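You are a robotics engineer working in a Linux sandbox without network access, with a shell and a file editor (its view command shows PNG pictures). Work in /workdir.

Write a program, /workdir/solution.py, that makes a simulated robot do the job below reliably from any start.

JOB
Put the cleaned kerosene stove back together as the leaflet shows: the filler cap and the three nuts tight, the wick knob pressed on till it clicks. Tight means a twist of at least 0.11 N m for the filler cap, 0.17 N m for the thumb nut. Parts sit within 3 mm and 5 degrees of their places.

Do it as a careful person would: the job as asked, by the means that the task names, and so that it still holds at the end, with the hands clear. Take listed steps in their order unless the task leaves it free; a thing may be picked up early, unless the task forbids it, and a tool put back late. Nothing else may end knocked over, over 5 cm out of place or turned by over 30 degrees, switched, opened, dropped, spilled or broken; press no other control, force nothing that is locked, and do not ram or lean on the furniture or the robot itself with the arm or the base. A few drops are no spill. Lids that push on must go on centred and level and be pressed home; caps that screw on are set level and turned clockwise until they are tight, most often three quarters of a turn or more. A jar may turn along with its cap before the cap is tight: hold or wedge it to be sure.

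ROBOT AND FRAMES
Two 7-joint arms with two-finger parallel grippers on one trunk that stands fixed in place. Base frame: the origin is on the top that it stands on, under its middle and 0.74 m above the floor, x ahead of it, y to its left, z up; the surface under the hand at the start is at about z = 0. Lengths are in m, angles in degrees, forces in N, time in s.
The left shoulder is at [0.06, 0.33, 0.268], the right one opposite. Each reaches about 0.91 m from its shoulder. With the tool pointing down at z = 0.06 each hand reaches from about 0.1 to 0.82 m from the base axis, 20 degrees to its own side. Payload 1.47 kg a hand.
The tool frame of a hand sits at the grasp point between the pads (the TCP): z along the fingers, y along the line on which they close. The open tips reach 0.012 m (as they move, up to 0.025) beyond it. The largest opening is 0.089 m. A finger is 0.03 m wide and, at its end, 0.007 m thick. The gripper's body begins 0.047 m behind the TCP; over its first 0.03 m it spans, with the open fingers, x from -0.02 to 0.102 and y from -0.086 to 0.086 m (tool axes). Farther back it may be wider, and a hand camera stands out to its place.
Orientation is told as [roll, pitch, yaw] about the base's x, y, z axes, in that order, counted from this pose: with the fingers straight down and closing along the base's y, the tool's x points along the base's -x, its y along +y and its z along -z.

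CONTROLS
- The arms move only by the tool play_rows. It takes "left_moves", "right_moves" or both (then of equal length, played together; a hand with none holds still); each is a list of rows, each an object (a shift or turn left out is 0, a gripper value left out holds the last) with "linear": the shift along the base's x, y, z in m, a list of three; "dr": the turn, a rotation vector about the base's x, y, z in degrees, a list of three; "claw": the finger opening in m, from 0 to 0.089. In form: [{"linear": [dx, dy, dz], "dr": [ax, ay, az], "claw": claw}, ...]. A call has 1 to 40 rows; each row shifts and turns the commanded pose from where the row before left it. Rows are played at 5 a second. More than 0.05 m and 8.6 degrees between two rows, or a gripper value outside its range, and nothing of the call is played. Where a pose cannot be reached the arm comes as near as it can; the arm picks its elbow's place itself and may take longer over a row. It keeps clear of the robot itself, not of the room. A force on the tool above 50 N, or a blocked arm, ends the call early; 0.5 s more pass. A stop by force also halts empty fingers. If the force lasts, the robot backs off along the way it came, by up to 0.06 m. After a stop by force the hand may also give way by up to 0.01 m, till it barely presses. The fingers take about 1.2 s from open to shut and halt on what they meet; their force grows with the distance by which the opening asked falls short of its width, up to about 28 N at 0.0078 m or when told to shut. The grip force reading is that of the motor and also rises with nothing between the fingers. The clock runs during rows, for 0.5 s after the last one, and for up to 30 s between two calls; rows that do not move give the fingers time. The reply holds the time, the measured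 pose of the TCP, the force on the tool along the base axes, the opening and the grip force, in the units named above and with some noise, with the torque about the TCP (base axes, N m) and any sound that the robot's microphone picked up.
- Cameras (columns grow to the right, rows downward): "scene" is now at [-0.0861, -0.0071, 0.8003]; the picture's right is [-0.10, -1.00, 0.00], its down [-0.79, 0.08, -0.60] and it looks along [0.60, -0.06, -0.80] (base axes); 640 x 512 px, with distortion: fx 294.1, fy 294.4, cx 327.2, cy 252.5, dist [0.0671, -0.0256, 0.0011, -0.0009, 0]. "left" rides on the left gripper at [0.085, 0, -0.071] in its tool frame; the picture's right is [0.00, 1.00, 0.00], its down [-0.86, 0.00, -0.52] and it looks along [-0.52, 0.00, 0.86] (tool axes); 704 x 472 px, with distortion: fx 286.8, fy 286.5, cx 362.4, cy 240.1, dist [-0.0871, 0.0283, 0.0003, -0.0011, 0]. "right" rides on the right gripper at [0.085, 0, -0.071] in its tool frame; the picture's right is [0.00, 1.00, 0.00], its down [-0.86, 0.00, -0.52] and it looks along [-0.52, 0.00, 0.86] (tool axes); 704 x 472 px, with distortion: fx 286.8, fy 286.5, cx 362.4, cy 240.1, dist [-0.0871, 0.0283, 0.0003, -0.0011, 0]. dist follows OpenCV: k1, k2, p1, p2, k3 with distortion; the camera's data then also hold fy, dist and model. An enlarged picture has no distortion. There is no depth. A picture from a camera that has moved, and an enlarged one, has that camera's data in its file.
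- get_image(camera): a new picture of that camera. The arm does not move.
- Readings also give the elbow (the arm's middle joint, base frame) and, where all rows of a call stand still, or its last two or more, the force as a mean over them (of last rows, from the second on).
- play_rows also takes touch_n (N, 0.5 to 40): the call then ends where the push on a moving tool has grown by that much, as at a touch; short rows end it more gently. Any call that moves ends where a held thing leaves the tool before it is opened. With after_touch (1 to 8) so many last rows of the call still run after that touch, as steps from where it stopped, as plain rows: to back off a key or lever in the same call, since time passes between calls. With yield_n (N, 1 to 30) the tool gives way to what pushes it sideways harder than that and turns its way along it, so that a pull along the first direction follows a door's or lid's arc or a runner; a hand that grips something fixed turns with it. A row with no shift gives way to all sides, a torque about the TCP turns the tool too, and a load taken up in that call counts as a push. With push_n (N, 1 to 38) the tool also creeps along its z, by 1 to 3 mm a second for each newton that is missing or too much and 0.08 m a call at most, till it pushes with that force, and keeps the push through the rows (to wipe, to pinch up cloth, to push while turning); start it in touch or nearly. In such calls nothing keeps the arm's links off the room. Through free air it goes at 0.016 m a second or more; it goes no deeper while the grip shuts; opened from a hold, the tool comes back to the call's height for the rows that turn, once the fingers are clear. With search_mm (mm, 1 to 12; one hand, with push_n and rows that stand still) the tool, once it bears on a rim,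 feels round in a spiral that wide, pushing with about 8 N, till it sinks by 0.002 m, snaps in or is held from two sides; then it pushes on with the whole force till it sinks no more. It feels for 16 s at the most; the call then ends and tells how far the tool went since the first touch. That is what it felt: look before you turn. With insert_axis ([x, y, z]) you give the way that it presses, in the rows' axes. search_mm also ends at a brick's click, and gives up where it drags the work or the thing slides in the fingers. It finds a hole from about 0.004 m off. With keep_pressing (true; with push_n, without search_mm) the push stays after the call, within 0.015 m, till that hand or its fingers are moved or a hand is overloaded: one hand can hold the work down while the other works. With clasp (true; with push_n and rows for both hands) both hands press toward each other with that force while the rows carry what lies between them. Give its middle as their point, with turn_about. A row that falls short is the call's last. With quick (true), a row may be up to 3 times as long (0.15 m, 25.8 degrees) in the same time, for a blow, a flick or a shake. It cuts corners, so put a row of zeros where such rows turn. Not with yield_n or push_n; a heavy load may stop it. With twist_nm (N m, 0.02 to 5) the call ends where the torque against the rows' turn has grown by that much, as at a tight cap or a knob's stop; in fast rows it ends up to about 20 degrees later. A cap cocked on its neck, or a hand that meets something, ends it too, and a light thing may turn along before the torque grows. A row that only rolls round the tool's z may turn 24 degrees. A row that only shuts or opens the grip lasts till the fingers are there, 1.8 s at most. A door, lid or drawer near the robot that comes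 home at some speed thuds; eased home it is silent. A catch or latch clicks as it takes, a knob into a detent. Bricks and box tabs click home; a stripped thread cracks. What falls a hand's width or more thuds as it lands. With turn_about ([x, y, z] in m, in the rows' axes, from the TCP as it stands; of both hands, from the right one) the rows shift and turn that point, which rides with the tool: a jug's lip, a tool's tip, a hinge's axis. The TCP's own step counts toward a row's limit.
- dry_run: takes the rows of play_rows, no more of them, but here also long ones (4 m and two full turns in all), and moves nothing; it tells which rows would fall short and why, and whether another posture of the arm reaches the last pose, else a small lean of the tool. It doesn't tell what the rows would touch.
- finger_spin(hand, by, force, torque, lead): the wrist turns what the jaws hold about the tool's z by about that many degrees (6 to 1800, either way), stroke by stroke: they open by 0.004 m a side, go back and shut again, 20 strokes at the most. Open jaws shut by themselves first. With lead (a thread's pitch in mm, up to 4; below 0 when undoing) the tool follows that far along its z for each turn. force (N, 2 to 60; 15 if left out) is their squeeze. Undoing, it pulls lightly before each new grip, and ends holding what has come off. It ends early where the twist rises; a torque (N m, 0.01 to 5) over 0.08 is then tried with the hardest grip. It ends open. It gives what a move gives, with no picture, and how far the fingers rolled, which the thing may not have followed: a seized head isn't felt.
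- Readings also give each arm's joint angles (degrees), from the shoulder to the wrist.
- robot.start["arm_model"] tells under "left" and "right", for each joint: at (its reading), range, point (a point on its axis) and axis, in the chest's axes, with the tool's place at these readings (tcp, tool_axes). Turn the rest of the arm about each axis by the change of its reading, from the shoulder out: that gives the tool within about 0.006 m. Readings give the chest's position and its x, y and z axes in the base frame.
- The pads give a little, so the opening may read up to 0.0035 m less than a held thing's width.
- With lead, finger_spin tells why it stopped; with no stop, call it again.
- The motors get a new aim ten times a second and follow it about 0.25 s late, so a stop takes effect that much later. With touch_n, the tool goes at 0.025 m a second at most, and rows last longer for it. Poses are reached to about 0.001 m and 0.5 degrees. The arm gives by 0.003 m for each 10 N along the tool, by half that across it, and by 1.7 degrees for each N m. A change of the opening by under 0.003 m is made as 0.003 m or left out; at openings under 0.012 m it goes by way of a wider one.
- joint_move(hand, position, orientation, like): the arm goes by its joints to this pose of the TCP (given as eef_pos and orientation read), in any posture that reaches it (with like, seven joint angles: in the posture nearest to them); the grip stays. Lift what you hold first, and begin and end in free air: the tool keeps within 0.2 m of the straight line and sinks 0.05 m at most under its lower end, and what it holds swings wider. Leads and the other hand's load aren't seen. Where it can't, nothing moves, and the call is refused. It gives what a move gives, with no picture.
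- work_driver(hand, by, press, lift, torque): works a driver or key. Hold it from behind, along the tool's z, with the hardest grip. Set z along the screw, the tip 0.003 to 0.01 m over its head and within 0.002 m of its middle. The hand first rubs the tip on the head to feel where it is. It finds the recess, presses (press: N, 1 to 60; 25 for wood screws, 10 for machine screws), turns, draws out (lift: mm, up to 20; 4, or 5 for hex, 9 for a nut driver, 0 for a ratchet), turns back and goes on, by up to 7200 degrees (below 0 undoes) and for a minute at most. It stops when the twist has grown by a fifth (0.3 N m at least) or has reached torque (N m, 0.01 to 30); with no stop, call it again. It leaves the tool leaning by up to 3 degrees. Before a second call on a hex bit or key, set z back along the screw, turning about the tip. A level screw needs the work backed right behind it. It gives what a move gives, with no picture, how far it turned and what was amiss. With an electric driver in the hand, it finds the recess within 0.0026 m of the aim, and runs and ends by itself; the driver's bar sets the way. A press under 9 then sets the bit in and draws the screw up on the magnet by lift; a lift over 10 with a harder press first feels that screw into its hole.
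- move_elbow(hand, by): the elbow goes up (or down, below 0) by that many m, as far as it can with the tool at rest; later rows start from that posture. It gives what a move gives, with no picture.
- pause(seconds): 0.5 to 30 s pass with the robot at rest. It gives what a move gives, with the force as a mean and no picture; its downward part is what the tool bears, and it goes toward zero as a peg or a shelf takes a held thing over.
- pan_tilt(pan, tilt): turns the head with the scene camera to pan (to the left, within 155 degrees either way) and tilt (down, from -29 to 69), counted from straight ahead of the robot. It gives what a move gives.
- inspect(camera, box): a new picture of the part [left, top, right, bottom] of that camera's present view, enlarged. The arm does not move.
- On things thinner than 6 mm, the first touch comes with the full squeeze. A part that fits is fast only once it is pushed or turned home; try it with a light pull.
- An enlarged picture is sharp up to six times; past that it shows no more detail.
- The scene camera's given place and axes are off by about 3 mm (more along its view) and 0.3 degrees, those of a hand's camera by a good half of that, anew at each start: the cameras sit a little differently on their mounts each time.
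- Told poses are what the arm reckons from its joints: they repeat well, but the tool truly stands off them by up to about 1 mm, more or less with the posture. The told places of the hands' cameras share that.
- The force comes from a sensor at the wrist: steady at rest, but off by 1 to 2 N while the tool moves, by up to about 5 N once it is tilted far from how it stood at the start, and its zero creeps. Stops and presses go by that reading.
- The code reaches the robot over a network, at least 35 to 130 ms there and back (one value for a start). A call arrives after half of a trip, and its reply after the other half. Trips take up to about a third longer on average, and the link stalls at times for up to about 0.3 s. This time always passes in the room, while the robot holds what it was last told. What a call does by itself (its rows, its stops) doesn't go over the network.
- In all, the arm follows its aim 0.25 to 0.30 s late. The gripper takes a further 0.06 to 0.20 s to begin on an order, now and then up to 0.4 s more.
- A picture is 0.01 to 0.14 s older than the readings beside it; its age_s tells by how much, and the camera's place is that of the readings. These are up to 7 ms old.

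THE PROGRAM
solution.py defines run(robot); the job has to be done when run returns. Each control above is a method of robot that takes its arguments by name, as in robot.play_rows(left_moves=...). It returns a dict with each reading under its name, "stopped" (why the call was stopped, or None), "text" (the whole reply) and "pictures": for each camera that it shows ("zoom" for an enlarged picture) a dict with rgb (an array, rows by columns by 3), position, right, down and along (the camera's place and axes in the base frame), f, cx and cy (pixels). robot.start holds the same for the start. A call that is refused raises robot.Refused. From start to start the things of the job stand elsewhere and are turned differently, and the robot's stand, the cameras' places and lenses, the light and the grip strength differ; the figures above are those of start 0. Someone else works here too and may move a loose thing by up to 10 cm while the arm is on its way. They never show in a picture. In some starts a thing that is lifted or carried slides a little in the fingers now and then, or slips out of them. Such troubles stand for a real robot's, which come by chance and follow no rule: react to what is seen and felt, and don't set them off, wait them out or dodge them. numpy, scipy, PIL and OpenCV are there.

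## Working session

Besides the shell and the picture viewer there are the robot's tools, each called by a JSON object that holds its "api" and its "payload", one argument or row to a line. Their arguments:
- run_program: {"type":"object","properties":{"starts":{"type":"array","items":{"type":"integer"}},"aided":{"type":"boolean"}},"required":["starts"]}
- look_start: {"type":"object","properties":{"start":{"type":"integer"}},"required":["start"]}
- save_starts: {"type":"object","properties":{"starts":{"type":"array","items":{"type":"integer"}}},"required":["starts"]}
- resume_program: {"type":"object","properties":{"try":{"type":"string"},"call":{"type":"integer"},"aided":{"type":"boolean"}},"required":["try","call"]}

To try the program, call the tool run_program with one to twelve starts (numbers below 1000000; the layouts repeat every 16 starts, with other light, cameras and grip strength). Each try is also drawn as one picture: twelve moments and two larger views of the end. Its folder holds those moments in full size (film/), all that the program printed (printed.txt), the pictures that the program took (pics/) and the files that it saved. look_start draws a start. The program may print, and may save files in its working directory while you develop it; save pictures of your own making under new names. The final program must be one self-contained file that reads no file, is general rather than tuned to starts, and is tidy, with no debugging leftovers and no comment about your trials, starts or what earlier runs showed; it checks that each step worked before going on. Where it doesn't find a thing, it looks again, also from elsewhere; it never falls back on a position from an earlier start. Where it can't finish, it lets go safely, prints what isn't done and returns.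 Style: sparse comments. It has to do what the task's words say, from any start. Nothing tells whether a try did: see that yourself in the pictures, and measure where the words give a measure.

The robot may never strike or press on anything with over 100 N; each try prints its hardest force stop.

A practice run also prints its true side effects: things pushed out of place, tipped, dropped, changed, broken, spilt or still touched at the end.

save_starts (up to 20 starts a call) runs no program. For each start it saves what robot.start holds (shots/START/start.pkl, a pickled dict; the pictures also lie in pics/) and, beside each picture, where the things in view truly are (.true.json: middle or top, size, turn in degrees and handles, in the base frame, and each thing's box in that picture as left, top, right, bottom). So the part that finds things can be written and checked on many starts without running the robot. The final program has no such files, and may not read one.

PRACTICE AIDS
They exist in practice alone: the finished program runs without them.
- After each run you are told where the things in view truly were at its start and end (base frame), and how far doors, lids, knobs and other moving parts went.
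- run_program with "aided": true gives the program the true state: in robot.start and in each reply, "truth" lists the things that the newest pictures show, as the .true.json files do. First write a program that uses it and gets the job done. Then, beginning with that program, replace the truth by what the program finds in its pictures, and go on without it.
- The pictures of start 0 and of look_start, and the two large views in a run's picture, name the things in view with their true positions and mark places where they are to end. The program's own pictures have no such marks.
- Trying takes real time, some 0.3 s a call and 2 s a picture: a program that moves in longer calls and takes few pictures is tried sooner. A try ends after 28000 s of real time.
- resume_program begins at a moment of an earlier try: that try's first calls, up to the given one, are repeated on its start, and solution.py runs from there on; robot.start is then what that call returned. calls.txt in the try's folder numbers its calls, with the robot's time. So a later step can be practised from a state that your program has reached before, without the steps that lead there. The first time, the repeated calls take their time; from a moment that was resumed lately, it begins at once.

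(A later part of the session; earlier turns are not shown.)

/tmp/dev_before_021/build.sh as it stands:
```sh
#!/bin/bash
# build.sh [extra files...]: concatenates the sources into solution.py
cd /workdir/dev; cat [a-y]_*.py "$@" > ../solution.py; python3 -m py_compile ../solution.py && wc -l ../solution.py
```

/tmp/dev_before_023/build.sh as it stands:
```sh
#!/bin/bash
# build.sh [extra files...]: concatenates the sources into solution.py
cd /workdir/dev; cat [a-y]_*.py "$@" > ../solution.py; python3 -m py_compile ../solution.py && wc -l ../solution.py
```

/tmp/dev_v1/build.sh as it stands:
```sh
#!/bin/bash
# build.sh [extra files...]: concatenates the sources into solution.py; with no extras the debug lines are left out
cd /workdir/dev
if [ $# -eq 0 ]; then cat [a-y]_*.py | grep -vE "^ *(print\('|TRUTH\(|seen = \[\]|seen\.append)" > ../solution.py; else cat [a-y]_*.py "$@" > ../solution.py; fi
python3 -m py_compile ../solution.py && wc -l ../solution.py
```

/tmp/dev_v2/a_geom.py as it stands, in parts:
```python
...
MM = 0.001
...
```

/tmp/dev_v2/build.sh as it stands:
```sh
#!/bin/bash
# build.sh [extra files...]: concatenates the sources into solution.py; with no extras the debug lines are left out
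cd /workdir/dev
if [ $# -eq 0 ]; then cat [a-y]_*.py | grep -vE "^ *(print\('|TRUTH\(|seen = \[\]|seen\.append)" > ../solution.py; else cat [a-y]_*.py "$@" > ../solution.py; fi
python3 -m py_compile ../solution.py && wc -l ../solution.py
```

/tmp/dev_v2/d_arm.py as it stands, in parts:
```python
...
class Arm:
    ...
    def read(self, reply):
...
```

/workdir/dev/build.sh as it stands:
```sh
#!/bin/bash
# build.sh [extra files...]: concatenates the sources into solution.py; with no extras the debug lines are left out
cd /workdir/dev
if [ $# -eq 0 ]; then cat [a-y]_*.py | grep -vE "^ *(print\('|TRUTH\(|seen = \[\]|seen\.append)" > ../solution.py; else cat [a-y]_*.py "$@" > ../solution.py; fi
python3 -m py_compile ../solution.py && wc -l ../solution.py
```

```bash
cd /workdir; diff -ru /tmp/dev_v2 dev | grep -v '^Only' | head -300
```

```text
diff -ru /tmp/dev_v2/b_shapes.py dev/b_shapes.py
--- /tmp/dev_v2/b_shapes.py	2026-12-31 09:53:44.316072222 +0000
+++ dev/b_shapes.py	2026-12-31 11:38:42.135320690 +0000
@@ -58,6 +58,8 @@
     return Shape(boxes=fingers), Shape(boxes=body), Shape(boxes=camera)
 
 
-def fingertips(opening):
+def fingertips(opening, slope):
+    """What the fingers land on: their undersides, or their low corners where the tool's x axis slopes."""
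     half, tip = opening / MM / 2, finger_tip(opening) / MM
-    return Shape(boxes=[(yaw, (-12, half + 2, tip - 1), (12, half + 7, tip)) for yaw in (0, 180)])
+    x0, x1 = (12, 15) if slope < -0.1 else (-15, -12) if slope > 0.1 else (-12, 12)
+    return Shape(boxes=[(0, (x0, y, tip - 1), (x1, y + 5, tip)) for y in (half + 2, -half - 7)])
diff -ru /tmp/dev_v2/c_vision.py dev/c_vision.py
--- /tmp/dev_v2/c_vision.py	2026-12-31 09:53:44.315769942 +0000
+++ dev/c_vision.py	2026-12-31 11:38:42.138609762 +0000
@@ -75,6 +75,12 @@
         part.show(rgb, self.f * k, (self.centre - low + 0.5) * k - 0.5)
         return part
 
+    def filled(self, pixels):
+        """The view without its dark spots up to that width."""
+        view, disc = copy.copy(self), cv2.getStructuringElement(cv2.MORPH_ELLIPSE, (int(pixels) | 1,) * 2)
+        view.show(cv2.morphologyEx(self.rgb, cv2.MORPH_CLOSE, disc), self.f, self.centre)
+        return view
+
     def tint(self, name):
         """How well each pixel fits a tint, from 0 to 1; colours count from that of the table."""
         r, g, b = np.moveaxis(self.log - self.table, -1, 0)
@@ -237,7 +243,14 @@
 
 def search(views, shape, guesses, doubt, sigma=LOOSE, others=(), keep=6):
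     """The best pose that can be had from the guesses, with its support."""
-    fits = [polish(views, shape, T, sigma, others) for _, T in rank(views, shape, guesses, doubt, others)[:keep]]
+    def best(views):
+        return [polish(views, shape, T, sigma, others) for _, T in rank(views, shape, guesses, doubt, others)[:keep]]
+
+    fits = best(views)
+    if shape is INNER:
+        # Its perforations can lead a coarse fit astray.
+        plain = [view.filled(4.5 * MM * view.scale(guesses[0][:3, 3])) for view in views]
+        fits += [polish(views, shape, T @ shift(z=by * MM), sigma, others, 100) for T in best(plain) for by in (-3, 0, 3)]
     (share, _), T = max(((support(views, shape, T, others), T) for T in fits), key=lambda item: item[0][1])
     return T, share
 
diff -ru /tmp/dev_v2/e_plan.py dev/e_plan.py
--- /tmp/dev_v2/e_plan.py	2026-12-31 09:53:44.316216112 +0000
+++ dev/e_plan.py	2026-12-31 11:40:55.373143319 +0000
@@ -16,12 +16,12 @@
         self.spins = np.array([spun(a) for a in range(0, 360, 120 if shape is PLATE else 10)])
         self.opening, self.release = self.width + 10 * MM, self.width + (4 if shape is CHIMNEY else 9) * MM
         self.at = self.place = self.last = None
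-        self.doubtful = self.done = self.clicked = False
+        self.doubtful = self.cramped = self.done = self.clicked = False
         self.ghosts, self.tries = [], 0
 
     def grasps(self):
         """Costs and tool poses in the part's frame, the cheapest first. Leaning fingers may go less deep, and
-        aside, so that their corners stay off the table whether the part stands or lies."""
+        aside, so that their corners stay off the table whether the part stands or lies, or off a neighbour."""
         grasps, corner, margin = [], 13 * MM, 1.8 * MM
         for lean in range(-170, 181, 10):
             cos, _, sin = turn(Y, -lean) @ X
@@ -31,10 +31,11 @@
                 depths.add(min(self.depth, (self.shape.radius - margin - corner * abs(cos)) / abs(sin)))
             for depth in depths:
                 needed = corner - (end - margin - depth * abs(cos)) / max(abs(sin), 0.01)
-                for aside, flip in itertools.product({0, np.clip(needed, 0, 8 * MM)}, (0, 180)[:1 + self.hold[:2].any()]):
+                asides = {0, np.clip(needed, 0, 8 * MM), *(by * MM for by in (-6, -3, 4, 8) if self.cramped)}
+                for aside, flip in itertools.product(asides, (0, 180)[:1 + self.hold[:2].any()]):
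                     tool = pose(turn(Z, flip) @ turn(Y, lean) @ DOWN, self.hold)
-                    grasps.append((abs(lean) / 15 + (self.depth - depth + aside) / (3 * MM),
-                                   tool @ shift(aside * np.sign(sin * cos), 0, depth - finger_tip(self.width))))
+                    cost = abs(lean) / 15 + (self.depth - depth + abs(aside) / (1 + 2 * self.cramped)) / (3 * MM)
+                    grasps.append((cost, tool @ shift(np.copysign(1, sin * cos) * aside, 0, depth - finger_tip(self.width))))
         return sorted(grasps, key=lambda choice: choice[0])
 
     def ways_round(self, T):
diff -ru /tmp/dev_v2/f_scene.py dev/f_scene.py
--- /tmp/dev_v2/f_scene.py	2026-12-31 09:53:44.316467942 +0000
+++ dev/f_scene.py	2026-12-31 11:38:42.137807222 +0000
@@ -125,7 +125,7 @@
         views = self.circle(arm, middle, 1.3 * part.shape.size + 0.01, 0.08 + part.shape.size, 0.05)
         T, share = self.fit(part, views, middle)
         print('   study', middle, round(tilt(part.at)), '->', part.shape.middle(T), round(tilt(T), 1), round(share, 2))
-        if share < 0.35:
+        if share < 0.35 or max(firmness(view, part.shape, T, self.near(middle, part)) for view in views) < 0.1:
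             part.ghosts.append(middle)
             part.lose(middle)
             raise Retry("it is no longer there")
diff -ru /tmp/dev_v2/h_job.py dev/h_job.py
--- /tmp/dev_v2/h_job.py	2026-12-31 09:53:44.316178532 +0000
+++ dev/h_job.py	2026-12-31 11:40:55.373905000 +0000
@@ -61,7 +61,7 @@
                 if plan:
                     return candidate, *plan
         part.lose(part.at[:3, 3])
-        self.bumps = []
+        self.bumps, part.cramped = [], part.tries > 1
         raise Retry("no hand can take it where it lies")
 
     def pick(self, part, arm, at, grasp):
@@ -71,22 +71,25 @@
         rise = top + 0.03 - carry(part.at @ grasp, Z * finger_tip(part.opening))[2]
         self.travel(arm, raised(part.at @ grasp, rise), claw=part.opening)
         self.confirm(part, arm)
-        self.reach(arm, part, part.at @ grasp, rise)
+        self.reach(arm, part, part.at, grasp, rise)
         arm.clasp(part)
-        grasp, self.bumps = inv(part.at) @ arm.pose, []
+        grasp, self.bumps, part.cramped = inv(part.at) @ arm.pose, [], False
         arm.part, arm.grasp = part, grasp @ shift(y=carry(inv(grasp), part.hold)[1])
         arm.free, part.at = arm.aim[2, 3] + self.lift(part, part.at), None
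         arm.withdraw(0.035 if part.shape is POST else 0.012)
 
-    def reach(self, arm, part, tool, rise):
-        """Lowers the open fingers round a part."""
-        arm.free, rise = arm.aim[2, 3], min(rise - 0.02, 2 * part.shape.size)
+    def reach(self, arm, part, T, grasp, rise):
+        """Lowers the open fingers round the part at T."""
+        tool, arm.free, rise = T @ grasp, arm.aim[2, 3], min(rise - 0.02, 2 * part.shape.size)
         arm.steer(raised(tool, rise))
         if arm.feel(-rise, 4, 0.004):
             arm.step(MM * Z)
             overlap = part.shape.height - part.hold[2] + part.depth
-            if arm.pose[2, 3] - tool[2, 3] > (0.7 * overlap if self.bumps else 0.5 * part.depth + 3 * MM):
-                self.bumps.append((fingertips(arm.opening), arm.pose))
+            given = part.depth - finger_tip(part.width) + carry(inv(grasp), part.hold)[2]
+            spare = np.clip(0.7 * overlap - given, 2 * MM, overlap if self.bumps else 0.5 * part.depth + 3 * MM)
+            if arm.pose[2, 3] - tool[2, 3] > spare:
+                self.bumps.append((fingertips(arm.opening, arm.pose[2, 0]), arm.pose))
+                part.cramped = True
                 raise Retry("the fingers met something beside it")
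 
     def deliver(self, part, arm):
@@ -235,7 +238,7 @@
         rise = ABOVE + 0.01 - carry(self.tank @ place @ grasp, Z * finger_tip(part.release))[2]
         self.travel(arm, raised(self.tank @ place @ grasp, rise), claw=part.release)
         self.track(arm)
-        self.reach(arm, part, self.tank @ place @ grasp, rise)
+        self.reach(arm, part, self.tank @ place, grasp, rise)
         span = np.clip(10 * strokes(self.terrain().costs(arm, part, self.tank @ place, grasp, part.release, 0))[0], 20, 270)
         resists, tight, total = False, False, 0
         for count in range(70):
@@ -313,7 +316,7 @@
             arm.withdraw()
 
     def attempt(self, name, step, *arguments):
-        for _ in range(7):
+        for _ in range(12):
             try:
                 self.recover()
                 return step(*arguments)
@@ -321,7 +324,7 @@
                 raise
             except Exception as trouble:
                 print(f"{name}: {trouble}")
-        raise GiveUp(f"{name}: failed seven times")
+        raise GiveUp(f"{name}: failed twelve times")
 
     def let_go(self):
         """Sets down whatever a hand still holds, and takes both hands aside."""
```

```bash
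cd /workdir/dev; cat p12.py; echo ------; cat p13.py; echo ------; cat e_plan.py
```

```text
exec(open('/workdir/dev/p4.py').read().split("if __name__=='__main__':\n    job=built")[0])
job=built(4,pose(turn(Z,81+180),(0.509,0.071,0)),11,pose(turn(Z,84-90),(0.216,0.024,0))@shift(x=0.097))
nut=job.parts[11]; nut.at=shift(0.5062,-0.066,-0.0005); goals=[job.tank@P for P in job.seats(nut)]
def short(tool):
    p=carry(tool,gripper(round(nut.opening/MM))[0].skin(0.5*MM)); edge=-0.0773+(p[:,0]-0.6009)*0.0436
    return 0.008-p[p[:,1]<edge][:,2].min()
for k in range(4):
    p=job.plan(nut,nut.at,goals)
    if not p: print('none'); break
    arm,T,g=p; tool=T@g; q=carry(inv(g),nut.hold); s=short(tool)
    print(arm.name,'lean %.0f aside %.0f depth %.1f yaw %.0f short %.1f'%(angle(g[:3,2],-Z),q[0]*1e3,(finger_tip(nut.width)-q[2])*1e3,lean_and_yaw(tool)[1],s*1e3))
    if s<2*MM: break
    at=raised(tool,s+MM); job.bumps.append((fingertips(nut.opening,at[2,0]),at)); nut.cramped=True
------
exec(open('/workdir/dev/p12.py').read().split("for k in range(4):")[0])
arm,T,g=job.plan(nut,nut.at,goals); at=raised(T@g,short(T@g)+MM); job.bumps.append((fingertips(nut.opening,at[2,0]),at)); nut.cramped=True
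b=carry(at,job.bumps[0][0].skin()); print('bump',b.min(0)*1e3,b.max(0)*1e3)
ter=job.terrain((GROUND,shift(*nut.at[:2,3],nut.lowest(nut.at))),(nut.shape,nut.at),but=nut)
for c,g in nut.grasps():
    q=carry(inv(g),nut.hold); lean=angle(g[:3,2],-Z); d=(finger_tip(nut.width)-q[2])*1e3
    if 15<lean<45 and d>1 and g[0,2]>0 and q[0]*g[2,0]<-1e-4:
        P=[nut.at@S@g for S in nut.spins]; i=min(range(36),key=lambda i:abs(bearing(P[i][:3,2])-90))
        f,*rest=(s.skin(6*MM) for s in gripper(round(nut.opening/MM)))
        print('c %.1f lean %.0f a %.1f d %.1f'%(c,lean,q[0]*1e3,d),'pick',ter.costs(arm,nut,nut.at,g,nut.opening,0.045).min().round(1),'place',round(job.placing(ter,arm,nut,goals,g)[0],1),'fing',ter.headroom([P[i]],f,(2,4)).ravel()*1e3,'body',ter.headroom([P[i]],np.vstack(rest),(4,8)).ravel()*1e3,'short %.1f'%(short(P[i])*1e3))
------


def downward(poses):
    """Which of the tool poses lean little enough."""
    return -poses[:, 2, 2] > np.cos(np.radians(52))


class Part:
    """A loose part. Jaws close across hold (mm, in the part's frame) and reach depth beyond it; entry is the
    height at which it meets what guides it, seat the one at which it ends."""

    def __init__(self, name, shape, tint, hold, depth, width, places, entry, seat, twist=0.0):
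        self.name, self.shape, self.tint, self.places, self.twist = name, shape, tint, places, twist
        self.hold, self.depth, self.width = np.array(hold) * MM, depth * MM, width * MM
        self.entry, self.seat = entry * MM, seat * MM
        self.spins = np.array([spun(a) for a in range(0, 360, 120 if shape is PLATE else 10)])
        self.opening, self.release = self.width + 10 * MM, self.width + (4 if shape is CHIMNEY else 9) * MM
        self.at = self.place = self.last = None
        self.doubtful = self.cramped = self.done = self.clicked = False
        self.ghosts, self.tries = [], 0

    def grasps(self):
        """Costs and tool poses in the part's frame, the cheapest first. Leaning fingers may go less deep, and
        aside, so that their corners stay off the table whether the part stands or lies, or off a neighbour."""
        grasps, corner, margin = [], 13 * MM, 1.8 * MM
        for lean in range(-170, 181, 10):
            cos, _, sin = turn(Y, -lean) @ X
            end = self.hold[2] if cos > 0 else self.shape.height - self.hold[2]
            depths = {self.depth - less * MM for less in (0, 2, 4, 5)}
            if abs(sin) > 0.6:
                depths.add(min(self.depth, (self.shape.radius - margin - corner * abs(cos)) / abs(sin)))
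            for depth in depths:
                needed = corner - (end - margin - depth * abs(cos)) / max(abs(sin), 0.01)
                asides = {0, np.clip(needed, 0, 8 * MM), *(by * MM for by in (-6, -3, 4, 8) if self.cramped)}
                for aside, flip in itertools.product(asides, (0, 180)[:1 + self.hold[:2].any()]):
                    tool = pose(turn(Z, flip) @ turn(Y, lean) @ DOWN, self.hold)
                    cost = abs(lean) / 15 + (self.depth - depth + abs(aside) / (1 + 2 * self.cramped)) / (3 * MM)
                    grasps.append((cost, tool @ shift(np.copysign(1, sin * cos) * aside, 0, depth - finger_tip(self.width))))
        return sorted(grasps, key=lambda choice: choice[0])

    def ways_round(self, T):
        """The pose, and the one end for end if that is just as good."""
        return [T, T @ pose(turn(Y, 180), Z * self.shape.height)][:1 + (self.shape in REVERSIBLE and tilt(T) > 30)]

    def lowest(self, T):
        return carry(T, self.shape.points)[:, 2].min()

    def stature(self, rot):
        return np.ptp(self.shape.points @ rot[2])

    def resting(self, point, rot):
        return self.shape.posed(point + Z * self.stature(rot) / 2, rot)

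    def tidied(self, T):
        """The pose upright if it nearly is; a round part's x axis in the plane of its lean."""
        axis, middle = T[:3, 2], self.shape.middle(T)
        if self.shape is PLATE:
            return pose(swing(axis, Z) @ T[:3, :3], T[:3, 3]) if tilt(T) < 1.2 else T
        axis = -axis if self.shape in REVERSIBLE and axis[2] < 0 else axis
        return self.shape.posed(middle, turn(Z, bearing(axis)) @ turn(Y, angle(axis, Z) * (angle(axis, Z) > 3)))

    def lose(self, point):
        self.at, self.place, self.last = None, None, point


def make_parts():
    centre = [np.zeros(2)]
    return [Part("wick knob", KNOB, "dark", (0, 0, 10), 6, 26, [SPINDLE], 76, 64),
            Part("filler cap", CAP, "red", (0, 0, 9), 5, 30, [NECK], 73, 62, twist=0.11),
            Part("wick ring", RING, "pale", (0, 0, 33), 12, 52, centre, 100, 60),
            Part("wick guide", GUIDE, "brass", (0, 0, 27), 11, 60, centre, 105, 60),
            Part("inner flame tube", INNER, "pale", (0, 0, 64.5), 12, 46, centre, 108, 100),
            Part("outer flame tube", OUTER, "dark", (0, 0, 54), 14, 60, centre, 105, 98),
            Part("chimney", CHIMNEY, "dark", (0, 50.2, 94), 12, 5.5, centre, 67, 60),
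            *(Part("spacer post", POST, "pale", (0, 0, 90), 16, 16, RODS, 187, 60) for _ in RODS),
            Part("top plate", PLATE, "dark", (0, 70.75, 29), 16, 68.5, centre, 187, 172),
            *(Part("thumb nut", NUT, "brass", (0, 0, 9), 3.5, 25, RODS, 187, 176, twist=0.17) for _ in RODS)]


class Terrain:
    """The heights of known things on a 1 mm grid, widened by several margins."""
    CORNER, CELLS = np.array([0.0, -0.8]), np.array([900, 1600])

    def __init__(self, things):
        heights = np.zeros(self.CELLS, np.float32)
        for shape, T in things:
            points = carry(T, shape.skin())
            np.maximum.at(heights, self.cells(points), points[:, 2])
        self.maps = {}
        for margin in range(2, 17, 2):
            heights = self.maps[margin] = cv2.dilate(heights, cv2.getStructuringElement(cv2.MORPH_ELLIPSE, (5, 5)))
        self.maps[46] = cv2.dilate(heights, np.ones((61, 61)))

    def cells(self, points):
        cells = ((points[..., :2] - self.CORNER) / MM + 0.5).astype(int)
        return tuple(np.moveaxis(np.clip(cells, 0, self.CELLS - 1), -1, 0))

    def height(self, point):
        return self.maps[2][self.cells(point)]

    def grazes(self, points):
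        """Whether a link of the arm round these points would touch something."""
        return (points[:, 2] - self.maps[46][self.cells(points)] < 0.055).any()

    def headroom(self, poses, points, margins):
        """How far the points stay above everything, for each margin and pose."""
        poses = np.asarray(poses)
        points = points @ poses[:, :3, :3].transpose(0, 2, 1) + poses[:, None, :3, 3]
        cells = self.cells(points)
        return np.array([(points[..., 2] - self.maps[margin][cells]).min(1) for margin in margins])

    def crowding(self, poses, opening):
        """A cost for bringing the hand straight down to each of the poses; infinite where it would touch."""
        fingers, *rest = (shape.skin(6 * MM) for shape in gripper(round(opening / MM)))
        tight = np.vstack([self.headroom(poses, fingers, (2, 4)) < 1 * MM,
                           self.headroom(poses, np.vstack(rest), (4, 8, 16)) < np.c_[[3, 6, 12]] * MM])
        return np.where(tight, np.c_[[np.inf, 1.0, np.inf, 2.0, 0.7]], 0).sum(0)

    def costs(self, arm, part, T, grasp, opening, rise):
        """The cost of the grasp at each spin about the axis of the part at T, from up to rise above."""
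        poses = T @ part.spins @ grasp
        cost = np.array([arm.effort(P, rise, self) if able else np.inf for P, able in zip(poses, downward(poses))])
        able = np.isfinite(cost)
        if able.any():
            cost[able] += self.crowding(poses[able], opening)
        return cost


def strokes(cost):
    """For each spin, how many steps a clockwise turn can go on from there."""
    able = np.isfinite(cost)
    return np.array([np.argmin(np.r_[np.roll(able, -1 - i)[::-1], False]) - 1 for i in range(len(able))])
```

```bash
cd /workdir/dev; cat h_job.py; cat y_run.py
```

```text
class Job(Finder):
    """Moves the parts."""

    def plan(self, part, start, goals):
        """The cheapest arm, pose of the part's frame and grasp that take it from start to a goal, or None."""
        ground = GROUND, shift(*part.shape.middle(start)[:2], part.lowest(start))
        terrain, best = self.terrain(ground, (part.shape, start), but=part), (np.inf,)
        grasps = [(cost, grasp) for cost, grasp in part.grasps()
                  if any(downward(goal @ part.spins @ grasp).any() for goal in goals)]
        for (cost, grasp), arm, T in itertools.product(grasps, self.arms, part.ways_round(start)):
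            if cost >= best[0]:
                break
            picks = terrain.costs(arm, part, T, grasp, part.opening, self.lift(part, T))
            cost += picks.min() + 10 * max(-arm.side * T[1, 3], 0)
            if cost < best[0]:
                cost += self.placing(terrain, arm, part, goals, grasp)[0]
            if cost < best[0]:
                best = cost, arm, T @ part.spins[picks.argmin()], grasp
        return best[1:] or None

    def lift(self, part, T):
        """How far a part at T has to rise to be free."""
        return ABOVE - part.lowest(T) if self.on_stove(T) else 0.045

    def placing(self, terrain, arm, part, goals, grasp):
        """The cost and the pose of the part for the best goal and spin at which to set it down."""
        best = np.inf, None
        for goal in goals:
            cost = terrain.costs(arm, part, goal, grasp, part.release, self.lift(part, goal))
            if part.twist and self.on_stove(goal):
                cost = cost + 12 / (strokes(cost) + 2)
            if cost.min() < best[0]:
                best = cost.min(), goal @ part.spins[cost.argmin()]
        return best

    def destinations(self, part, drop=3.5 * MM):
        """Its seats, if it is due; then poses just over the table, upright, lying and upside down, that each lead
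        on to those before."""
        goals = [self.tank @ place for place in self.seats(part)]
        if part is self.due():
            yield goals
        spots = self.free_spots(part)
        for lean, yaws in ((0, [0]), (90, [180, 130, 230]), (180, [0]))[:1 if part.shape is PLATE else 3]:
            poses = (part.resting(spot, turn(Z, yaw) @ turn(Y, lean)) for spot in spots for yaw in yaws)
            goals = [raised(T, drop) for T in poses if self.plan(part, T, goals[:4])]
            yield goals

    def choose(self, part):
        """The part with a plan for it; else, once a fresh look has not helped, a neighbour that may be in the way."""
        def room(other):
            return gap(other.at[:3, 3], part.shape.middle(part.at)) - other.shape.radius - 0.5 * other.shape.height

        neighbours = [other for other in self.parts if other is not part and other.at is not None and room(other) < 0.1]
        for candidate in [part, *sorted(neighbours, key=room)][:None if part.tries > 1 else 1]:
            if candidate.doubtful:
                self.study(candidate)
            for goals in self.destinations(candidate):
                plan = self.plan(candidate, candidate.at, goals)
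                if plan:
                    return candidate, *plan
        part.lose(part.at[:3, 3])
        self.bumps, part.cramped = [], part.tries > 1
        raise Retry("no hand can take it where it lies")

    def pick(self, part, arm, at, grasp):
        part.at = at
        self.stand_by(arm.other)
        top = TANK.height if self.on_stove(part.at) else carry(part.at, part.shape.points)[:, 2].max()
        rise = top + 0.03 - carry(part.at @ grasp, Z * finger_tip(part.opening))[2]
        self.travel(arm, raised(part.at @ grasp, rise), claw=part.opening)
        self.confirm(part, arm)
        self.reach(arm, part, part.at, grasp, rise)
        arm.clasp(part)
        grasp, self.bumps, part.cramped = inv(part.at) @ arm.pose, [], False
        arm.part, arm.grasp = part, grasp @ shift(y=carry(inv(grasp), part.hold)[1])
        arm.free, part.at = arm.aim[2, 3] + self.lift(part, part.at), None
        arm.withdraw(0.035 if part.shape is POST else 0.012)

    def reach(self, arm, part, T, grasp, rise):
        """Lowers the open fingers round the part at T."""
        tool, arm.free, rise = T @ grasp, arm.aim[2, 3], min(rise - 0.02, 2 * part.shape.size)
        arm.steer(raised(tool, rise))
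        if arm.feel(-rise, 4, 0.004):
            arm.step(MM * Z)
            overlap = part.shape.height - part.hold[2] + part.depth
            given = part.depth - finger_tip(part.width) + carry(inv(grasp), part.hold)[2]
            spare = np.clip(0.7 * overlap - given, 2 * MM, overlap if self.bumps else 0.5 * part.depth + 3 * MM)
            if arm.pose[2, 3] - tool[2, 3] > spare:
                self.bumps.append((fingertips(arm.opening, arm.pose[2, 0]), arm.pose))
                part.cramped = True
                raise Retry("the fingers met something beside it")

    def deliver(self, part, arm):
        terrain = self.terrain()
        options = (self.placing(terrain, arm, part, goals, arm.grasp)[1] for goals in self.destinations(part, 6 * MM))
        goal = next((T for T in options if T is not None), None)
        if goal is None:
            raise GiveUp(f"there is no room to set the {part.name} down")
        self.travel(arm, raised(goal, self.lift(part, goal)) @ arm.grasp)
        if self.on_stove(goal):
            self.mount(part, arm, inv(self.tank) @ goal)
        else:
            self.set_down(part, arm, goal)

    def set_down(self, part, arm, goal):
        arm.free, rest = arm.aim[2, 3] + 0.02, arm.settle()
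        arm.feel((goal @ arm.grasp)[2, 3] - arm.aim[2, 3] - 0.013, 3, 0.003)
        arm.unload(rest)
        part.at, part.doubtful = arm.pose @ inv(arm.grasp), True
        arm.jaws(part.opening)
        arm.withdraw()

    def mount(self, part, arm, place):
        """Puts the held part in its place, which is given in the tank's frame."""
        arm.free, arm.heard = arm.aim[2, 3], ""
        self.hover(part, arm, place, ABOVE)
        if part.entry + 0.04 < ABOVE:
            if arm.feel(part.entry + 0.015 - ABOVE):
                raise Retry("it met something over its place")
            self.hover(part, arm, place, part.entry + 0.015)
        rest, tool = arm.settle(), self.tank @ place @ arm.grasp
        self.enter(part, arm, tool)
        short = self.lower(part, arm, tool, rest)
        print('   short', short * 1e3)
        if short > 0.012 and part.tries < 3:
            raise Retry("it jams on its way down")
        if part.shape is NUT:
            room = strokes(self.terrain().costs(arm, part, arm.aim @ inv(arm.grasp), arm.grasp, part.release, 0))[0]
            self.stroke(arm, arm.aim @ inv(arm.grasp), arm.grasp, min(10 * room, 90))
        arm.unload(rest)
        part.place, part.clicked = place, "snap" in arm.heard
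        arm.jaws(part.release)
        arm.free = arm.aim[2, 3] + ABOVE - carry(arm.aim, Z * finger_tip(part.release))[2]
        arm.withdraw()

    def hover(self, part, arm, place, height):
        """Brings the held part over its place, by sight."""
        for _ in range(4):
            self.sight(arm, carry(self.tank @ place, Z * (part.entry - part.seat)))
            tool = raised(self.tank @ place, height - part.seat) @ arm.grasp
            move, spin = difference(arm.pose, tool)
            arm.play(arm.path(tool, 0.01, 3))
            if np.linalg.norm(move[:2]) < 2.5 * MM and np.linalg.norm(spin) < 2:
                break

    def enter(self, part, arm, tool):
        """Dabs the held part on what guides it until it goes on."""
        entry = raised(tool, part.entry - part.seat)
        arm.steer(raised(entry, 3 * MM), inv(arm.grasp)[:3, 3])
        for seek in (lambda: arm.feel(-9 * MM, 4, 0.0015), lambda: arm.push(6, search_mm=4)):
            seek()
            arm.settle()
            print('   entered', (entry[2, 3] - arm.pose[2, 3]) * 1e3, (carry(arm.pose, inv(arm.grasp)[:3, 3]) - carry(tool, inv(arm.grasp)[:3, 3])) * 1e3)
            if arm.pose[2, 3] < entry[2, 3] - 2.5 * MM:
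                return
        raise Retry("it would not go on")

    def lower(self, part, arm, tool, rest):
        """Slides the held part down toward its seat, easing off side loads; returns how far short it stayed."""
        stuck = 0
        while stuck < (1 if part.twist or part.shape is KNOB else 3):
            load, height = arm.settle() - rest, arm.pose[2, 3] - tool[2, 3]
            print('   load', load, 'height', height * 1e3)
            if np.linalg.norm(load[:2]) > 1.2:
                arm.step(np.clip(load * [1, 1, 0] * 0.25, -1, 1) * MM)
            touched = arm.feel(-min(height + 3 * MM, 0.035), 3 + stuck, 0.004 if height > 0.03 else 0.002)
            if touched and arm.pose[2, 3] - tool[2, 3] < 1.5 * MM or height < -3 * MM:
                break
            stuck = stuck + 1 if height - (arm.pose[2, 3] - tool[2, 3]) < 1 * MM else 0
        return arm.pose[2, 3] - tool[2, 3]

    def stance(self, part, seat, grasps):
        """The best arm and one of the grasps for working on a part that is on the stove."""
        terrain, best = self.terrain(), (np.inf,)
        for (cost, grasp), arm in itertools.product(grasps, self.arms):
            if cost < best[0]:
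                placing, T = self.placing(terrain, arm, part, [seat], grasp)
                cost += placing + 2 * (arm is not self.busy())
                if cost < best[0]:
                    best = cost, arm, inv(seat) @ T @ grasp
        if len(best) == 1:
            raise GiveUp(f"no hand can get at the {part.name}")
        self.stand_by(best[1].other)
        return best[1:]

    def busy(self):
        return min(self.arms, key=lambda arm: gap(arm.aim[:3, 3], self.tank[:3, 3]))

    def press(self, part):
        """Pushes the knob home with shut fingers; where they lean, their lowest edge goes on its middle."""
        seat, tip = self.where(part), finger_tip(0)
        touches = [(abs(abs(lean) - 10 * (part.tries > 1)) / 15,
                    pose(turn(Y, lean) @ DOWN, Z * part.shape.height) @ shift(np.sign(lean) * 0.011, 0, -tip))
                   for lean in range(-30, 31, 10)]
        arm, touch = self.stance(part, seat, touches)
        self.travel(arm, raised(seat @ touch, ABOVE - part.seat - part.shape.height), claw=0)
        arm.free = arm.aim[2, 3]
        arm.steer(raised(seat @ touch, 0.016))
        rest, arm.heard = arm.settle(), ""
        arm.feel(-0.02, 3, 0.002)
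        moves = []
        while len(moves) < 24 and not re.search("snap|click", arm.heard):
            load = arm.settle() - rest
            if load[2] > 38:
                break
            moves.append(np.r_[np.clip(load[:2] * 0.3, -1.5, 1.5), -2] * MM)
            if arm.step(moves[-1]):
                moves = []
                break
        arm.play([pose(at=-back) @ arm.aim for back in np.cumsum(moves[::-1], axis=0)])
        part.clicked = bool(re.search("snap|click", arm.heard))
        arm.withdraw(0.005)

    def stroke(self, arm, T, grasp, span):
        """Turns the part at T clockwise under a light push; returns whether a growing twist ended that."""
        poses = [raised(T, -(2 + a / 150) * MM) @ spun(-a) @ grasp for a in np.linspace(0, span, int(span / 7.5) + 2)]
        return arm.play(poses, twist_nm=0.14)

    def nip(self, part, arm, T, grasp, span, rest):
        """Turns the part at T on in small steps till it is well tight; returns the highest twist."""
        turned = twist = most = 0.0
        seen = []
        while turned < min(span, 50 if most > 0.05 else 15) and most < 1.25 * part.twist + 0.025:
            turned += 1.5 if twist > 0.04 or turned < 6 else 3
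            arm.play([raised(T, -MM) @ spun(-turned) @ grasp] * 3)
            twist = arm.twist(T[:3, 3]) - rest
            most = max(most, twist)
            seen.append(twist)
        print('   nip', np.round(seen, 2))
        return most

    def tighten(self, part):
        """Screws the part down stroke by stroke; returns whether it came tight under a fresh grip."""
        place = raised(part.place, 1.5 * MM)
        arm, grasp = self.stance(part, self.tank @ place, part.grasps())
        rise = ABOVE + 0.01 - carry(self.tank @ place @ grasp, Z * finger_tip(part.release))[2]
        self.travel(arm, raised(self.tank @ place @ grasp, rise), claw=part.release)
        self.track(arm)
        self.reach(arm, part, self.tank @ place, grasp, rise)
        span = np.clip(10 * strokes(self.terrain().costs(arm, part, self.tank @ place, grasp, part.release, 0))[0], 20, 270)
        resists, tight, total = False, False, 0
        for count in range(70):
            if count % 6 == 0:
                self.track(arm)
            T = self.tank @ place
            arm.steer(T @ grasp)
            rest = arm.twist(T[:3, 3])
            arm.clasp(part)
            if resists:
                twist = self.nip(part, arm, T, grasp, span, rest)
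                resists, tight = twist > 0.06, twist > part.twist + 0.035
            else:
                resists = self.stroke(arm, T, grasp, span) or arm.twist(T[:3, 3]) - rest > 0.06
            arm.jaws(part.release)
            turned = (lean_and_yaw(T @ grasp)[1] - lean_and_yaw(arm.aim)[1] + 20) % 360 - 20
            total += turned
            if tight or total > 3000:
                break
            step = 16 if angle(arm.aim[:3, 2], -Z) < 1 else 8
            arm.play([T @ spun(-a) @ grasp for a in np.linspace(turned, 0, int(abs(turned) / step) + 2)])
        print('   tightened', count, span, round(total), tight)
        TRUTH(arm, part)
        arm.withdraw(0.012)
        return tight

    def recall(self, part):
        """Whether a part that was lost over the stove has fallen into a place of its own."""
        for place in self.seats(part):
            if part.last is not None and gap(part.last, (self.tank @ place)[:3, 3]) < part.shape.radius + 0.04:
                views = self.close_ups(part, place, self.busy())
                if self.sits(part, place, views, 0.45, 8 * MM * (part.shape in (KNOB, CAP, NUT))):
                    part.place = place
                    return True
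        return False

    def bring(self, part):
        """Gets a part to its place from wherever it is, by way of the table if need be."""
        for _ in range(6):
            if not any(arm.part for arm in self.arms):
                if part.at is None and self.recall(part):
                    return
                if not self.find(part):
                    raise GiveUp(f"the {part.name} is nowhere to be seen")
                self.pick(*self.choose(part))
            for arm in self.arms:
                if arm.part:
                    self.deliver(arm.part, arm)
            if part.place is not None:
                return
        raise Retry("it never got to the stove")

    def install(self, part):
        part.tries += 1
        if part.place is None:
            self.bring(part)
        if part.twist and not self.tighten(part):
            raise Retry("it does not come tight")
        if part.shape is KNOB and not part.clicked:
            self.press(part)
        if not self.examine(part, self.busy()):
            if part.twist or part.clicked:
                raise Retry("it does not sit as it should")
            part.lose(self.where(part)[:3, 3])
            raise Retry("it is not in its place")
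        if part.shape is KNOB and not part.clicked:
            raise Retry("it has not clicked")
        part.done, self.stove = True, self.stove.joined(part.shape, part.place[:3, 3])

    def recover(self):
        """Brings the hands back into free air."""
        for arm in self.arms:
            if arm.free and not arm.part:
                arm.jaws(arm.opening + 8 * MM)
            arm.withdraw()

    def attempt(self, name, step, *arguments):
        for _ in range(12):
            try:
                self.recover()
                return step(*arguments)
            except GiveUp:
                raise
            except Exception as trouble:
                print(f"{name}: {trouble}")
        raise GiveUp(f"{name}: failed twelve times")

    def let_go(self):
        """Sets down whatever a hand still holds, and takes both hands aside."""
        for arm in self.arms:
            if arm.part:
                part = arm.part
                spots = itertools.chain([[pose(at=spot) for spot in self.free_spots(part)]], self.destinations(part, 6 * MM))
                goals = (self.placing(self.terrain(), arm, part, goals, arm.grasp)[1] for goals in spots)
                goal = next((T for T in goals if T is not None and not self.on_stove(T)), None)
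                if goal is None:
                    goal = arm.aim @ inv(arm.grasp)
                    goal = raised(goal, -part.lowest(goal))
                else:
                    self.travel(arm, raised(goal, self.lift(part, goal)) @ arm.grasp)
                self.set_down(part, arm, goal)
        if self.tank is not None:
            for arm in sorted(self.arms, key=lambda arm: arm is not self.busy()):
                self.stand_by(arm)


def run(robot):
    job = Job(robot)
    try:
        job.attempt("survey", job.survey)
        for part in job.parts:
            job.attempt(part.name, job.install, part)
    except GiveUp as trouble:
        print(trouble)
    try:
        job.attempt("clearing the hands", job.let_go)
    except GiveUp as trouble:
        print(trouble)
    left = [part.name for part in job.parts if not part.done]
    print("Not done: " + ", ".join(left) if left else "The stove is assembled.")
```

```bash
cd /workdir/dev; python3 - <<'E'
s=open('e_plan.py').read()
old="""                    cost = abs(lean) / 15 + (self.depth - depth + abs(aside) / (1 + 2 * self.cramped)) / (3 * MM)
"""
new="""                    cost = abs(lean) / 15 + (weight * (self.depth - depth) + abs(aside) / weight) / (3 * MM)
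"""
assert old in s
s=s.replace(old,new)
old="grasps, corner, margin = [], 13 * MM, 1.8 * MM\n"
new="grasps, corner, margin, weight = [], 13 * MM, 1.8 * MM, 3 if self.cramped else 1\n"
assert old in s
s=s.replace(old,new)
open('e_plan.py','w').write(s)
E
time python3 p12.py; cat p4.py
```

```text
right lean 20 aside 0 depth 3.5 yaw 90 short 3.8
right lean 30 aside 8 depth 3.5 yaw 90 short -11.4
exec(open('/workdir/dev/p1.py').read().split("if __name__=='__main__':\n    r=Rep")[0])
def built(n,tank,upto=11,leaf=None):
    job=Job(Fake(n)); job.tank=tank; job.leaflet=leaf
    for a in job.arms: a.ledge=carry(job.leaflet,LEDGE)
    for p in job.parts[:upto]:
        p.place=job.seats(p)[0]; p.done=True; job.stove=job.stove.joined(p.shape,p.place[:3,3])
    return job
if __name__=='__main__':
    job=built(4,pose(turn(Z,81+180),(0.509,0.071,0)),11,pose(turn(Z,84-90),(0.216,0.024,0))@shift(x=0.097))
    r=Rep(4); r.dir='/workdir/runs/029_start116/pics/'
    nut=job.parts[11]; v=[r.view(k,r.R,0.035) for k in (787,794)]
    nut.at,sh=job.fit(nut,v,np.array([0.506,-0.065,0.007])); pr('nut',nut.at); print(sh)
    for uv in ((10,int(0.44*474)),(690,int(0.385*474))): print('board edge',v[0].at_height(uv,0.008)*1e3)
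    arm,T,g=job.plan(nut,nut.at,[job.tank@P for P in job.seats(nut)])
    tool=T@g; print(arm.name,'axis',tool[:3,2],'lean',angle(tool[:3,2],-Z))
    tip=finger_tip(nut.opening)
    print('tip corners',(carry(tool,[[x,y,tip] for x in (-0.0125,0.0125) for y in (-0.02,0.02)])*1e3).round(1))
    for k in (794,818,842): w=r.view(k,r.R,0.035); print(k,w.tool[:3,2],w.tool[:3,3])
    print(len(nut.grasps()))
real	0m9.376s
user	0m9.651s
sys	0m0.092s
```

```bash
cd /workdir/dev; ./build.sh; cp ../solution.py /tmp/solution_v3.py; rm -rf /tmp/dev_v3; mkdir /tmp/dev_v3; cp [a-y]_*.py build.sh /tmp/dev_v3/; grep -n "print(" ../solution.py
```

```text
1658 ../solution.py
1623:                print(f"{name}: {trouble}")
1652:        print(trouble)
1656:        print(trouble)
1658:    print("Not done: " + ", ".join(left) if left else "The stove is assembled.")
```

{"api": "run_program", "payload": {
  "starts": [116,112]
}}

```text
start 116: the program ran to its end; ended at 1752 s after 1011 calls; force stops 0; side effects: none; picture: runs/030_start116/film.png
truly, at the start (base frame, m): kerosene stove tank middle [0.509, 0.07, 0.094], turned 81.0 degrees; wick ring middle [0.636, -0.334, 0.031], turned 41.0 degrees; wick guide middle [0.582, -0.116, 0.027], turned 93.0 degrees; inner flame tube middle [0.566, -0.211, 0.043], turned 93.0 degrees; outer flame tube middle [0.454, -0.12, 0.042], turned 110.0 degrees; stove chimney middle [0.47, -0.345, 0.061], turned 162.0 degrees; stove top plate middle [0.493, 0.42, 0.035], turned 83.0 degrees; spacer post middle [0.654, -0.262, 0.064], turned 93.0 degrees; spacer post middle [0.65, -0.192, 0.064], turned 93.0 degrees; spacer post middle [0.646, -0.122, 0.064], turned 93.0 degrees; filler cap middle [0.494, 0.274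, 0.013], turned -140.0 degrees; wick knob middle [0.676, 0.523, 0.017], turned 109.0 degrees; thumb nut middle [0.649, 0.282, 0.015], turned -110.0 degrees; thumb nut middle [0.659, 0.407, 0.015], turned -156.0 degrees; thumb nut middle [0.651, 0.458, 0.015], turned 83.0 degrees; stove leaflet middle [0.216, 0.024, 0.133], turned 84.0 degrees
truly, at the end (base frame, m): kerosene stove tank middle [0.509, 0.071, 0.094], turned 81.0 degrees; wick ring middle [0.509, 0.07, 0.083], turned 93.0 degrees; wick guide middle [0.509, 0.071, 0.079], turned -55.0 degrees; inner flame tube middle [0.509, 0.071, 0.135], turned 122.0 degrees; outer flame tube middle [0.509, 0.071, 0.132], turned 114.0 degrees; stove chimney middle [0.509, 0.071, 0.113], turned -124.0 degrees; stove top plate middle [0.51, 0.071, 0.189], turned 81.0 degrees; spacer post middle [0.54, -0.012, 0.116], turned 110.0 degrees; spacer post middle [0.422, 0.084, 0.116], turned 143.0 degrees; spacer post middle [0.564, 0.139, 0.116], turned 66.0 degrees; filler cap middle [0.592, 0.058, 0.07], turned -180.0 degrees; wick knob middle [0.478, 0.149, 0.073], turned 23.0 degrees; thumb nut middle [0.54, -0.012, 0.183], turned -103.0 degrees; thumb nut middle [0.422, 0.084, 0.183], turned -165.0 degrees; thumb nut middle [0.564, 0.139, 0.183], turned 89.0 degrees; second stove board middle [0.523, 0.417, 0.009], turned 83.0 degrees
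The stove is assembled.

start 112: the program ran to its end; ended at 833 s after 419 calls; force stops 0; side effects: none; picture: runs/030_start112/film.png
truly, at the start (base frame, m): kerosene stove tank middle [0.447, 0.013, 0.094], turned 91.0 degrees; wick ring middle [0.516, -0.176, 0.029], turned -52.0 degrees; wick guide middle [0.517, -0.307, 0.027], turned -169.0 degrees; inner flame tube middle [0.656, -0.465, 0.021], turned 67.0 degrees; outer flame tube middle [0.368, -0.262, 0.042], turned -98.0 degrees; stove chimney middle [0.416, -0.467, 0.06], turned 104.0 degrees; stove top plate middle [0.468, 0.286, 0.035], turned 94.0 degrees; spacer post middle [0.596, -0.376, 0.064], turned 90.0 degrees; spacer post middle [0.596, -0.306, 0.064], turned 90.0 degrees; spacer post middle [0.596, -0.236, 0.064], turned 90.0 degrees; filler cap middle [0.607, 0.15, 0.013], turned 114.0 degrees; wick knob middle [0.633, 0.396, 0.017], turned 152.0 degrees; thumb nut middle [0.651, 0.254, 0.011], turned -132.0 degrees; thumb nut middle [0.562, 0.436, 0.009], turned 122.0 degrees; thumb nut middle [0.62, 0.2, 0.015], turned 91.0 degrees; stove leaflet middle [0.187, -0.044, 0.133], turned 85.0 degrees
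truly, at the end (base frame, m): kerosene stove tank middle [0.447, 0.013, 0.094], turned 91.0 degrees; wick ring middle [0.448, 0.013, 0.083], turned 37.0 degrees; wick guide middle [0.448, 0.013, 0.079], turned 127.0 degrees; inner flame tube middle [0.658, -0.466, 0.021], turned 70.0 degrees; outer flame tube middle [0.367, -0.262, 0.042], turned -98.0 degrees; stove chimney middle [0.414, -0.467, 0.06], turned 104.0 degrees; stove top plate middle [0.468, 0.286, 0.035], turned 94.0 degrees; spacer post middle [0.594, -0.378, 0.064], turned 89.0 degrees; spacer post middle [0.595, -0.308, 0.064], turned 89.0 degrees; spacer post middle [0.596, -0.238, 0.064], turned 89.0 degrees; filler cap middle [0.531, 0.015, 0.07], turned -97.0 degrees; wick knob middle [0.404, 0.085, 0.073], turned 87.0 degrees; thumb nut middle [0.651, 0.254, 0.011], turned -132.0 degrees; thumb nut middle [0.562, 0.436, 0.009], turned 122.0 degrees; thumb nut middle [0.62, 0.2, 0.015], turned 91.0 degrees; first stove board middle [0.48, -0.321, 0.019], turned 89.0 degrees
inner flame tube: no hand can take it where it lies
inner flame tube: the fingers did not close on it
inner flame tube: the fingers did not close on it
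inner flame tube: the fingers did not close on it
inner flame tube: the fingers did not close on it
inner flame tube: the fingers did not close on it
inner flame tube: the fingers did not close on it
inner flame tube: the fingers did not close on it
inner flame tube: the fingers did not close on it
inner flame tube: the fingers did not close on it
inner flame tube: the fingers did not close on it
inner flame tube: the fingers did not close on it
inner flame tube: failed twelve times
Not done: inner flame tube, outer flame tube, chimney, spacer post, spacer post, spacer post, top plate, thumb nut, thumb nut, thumb nut
```

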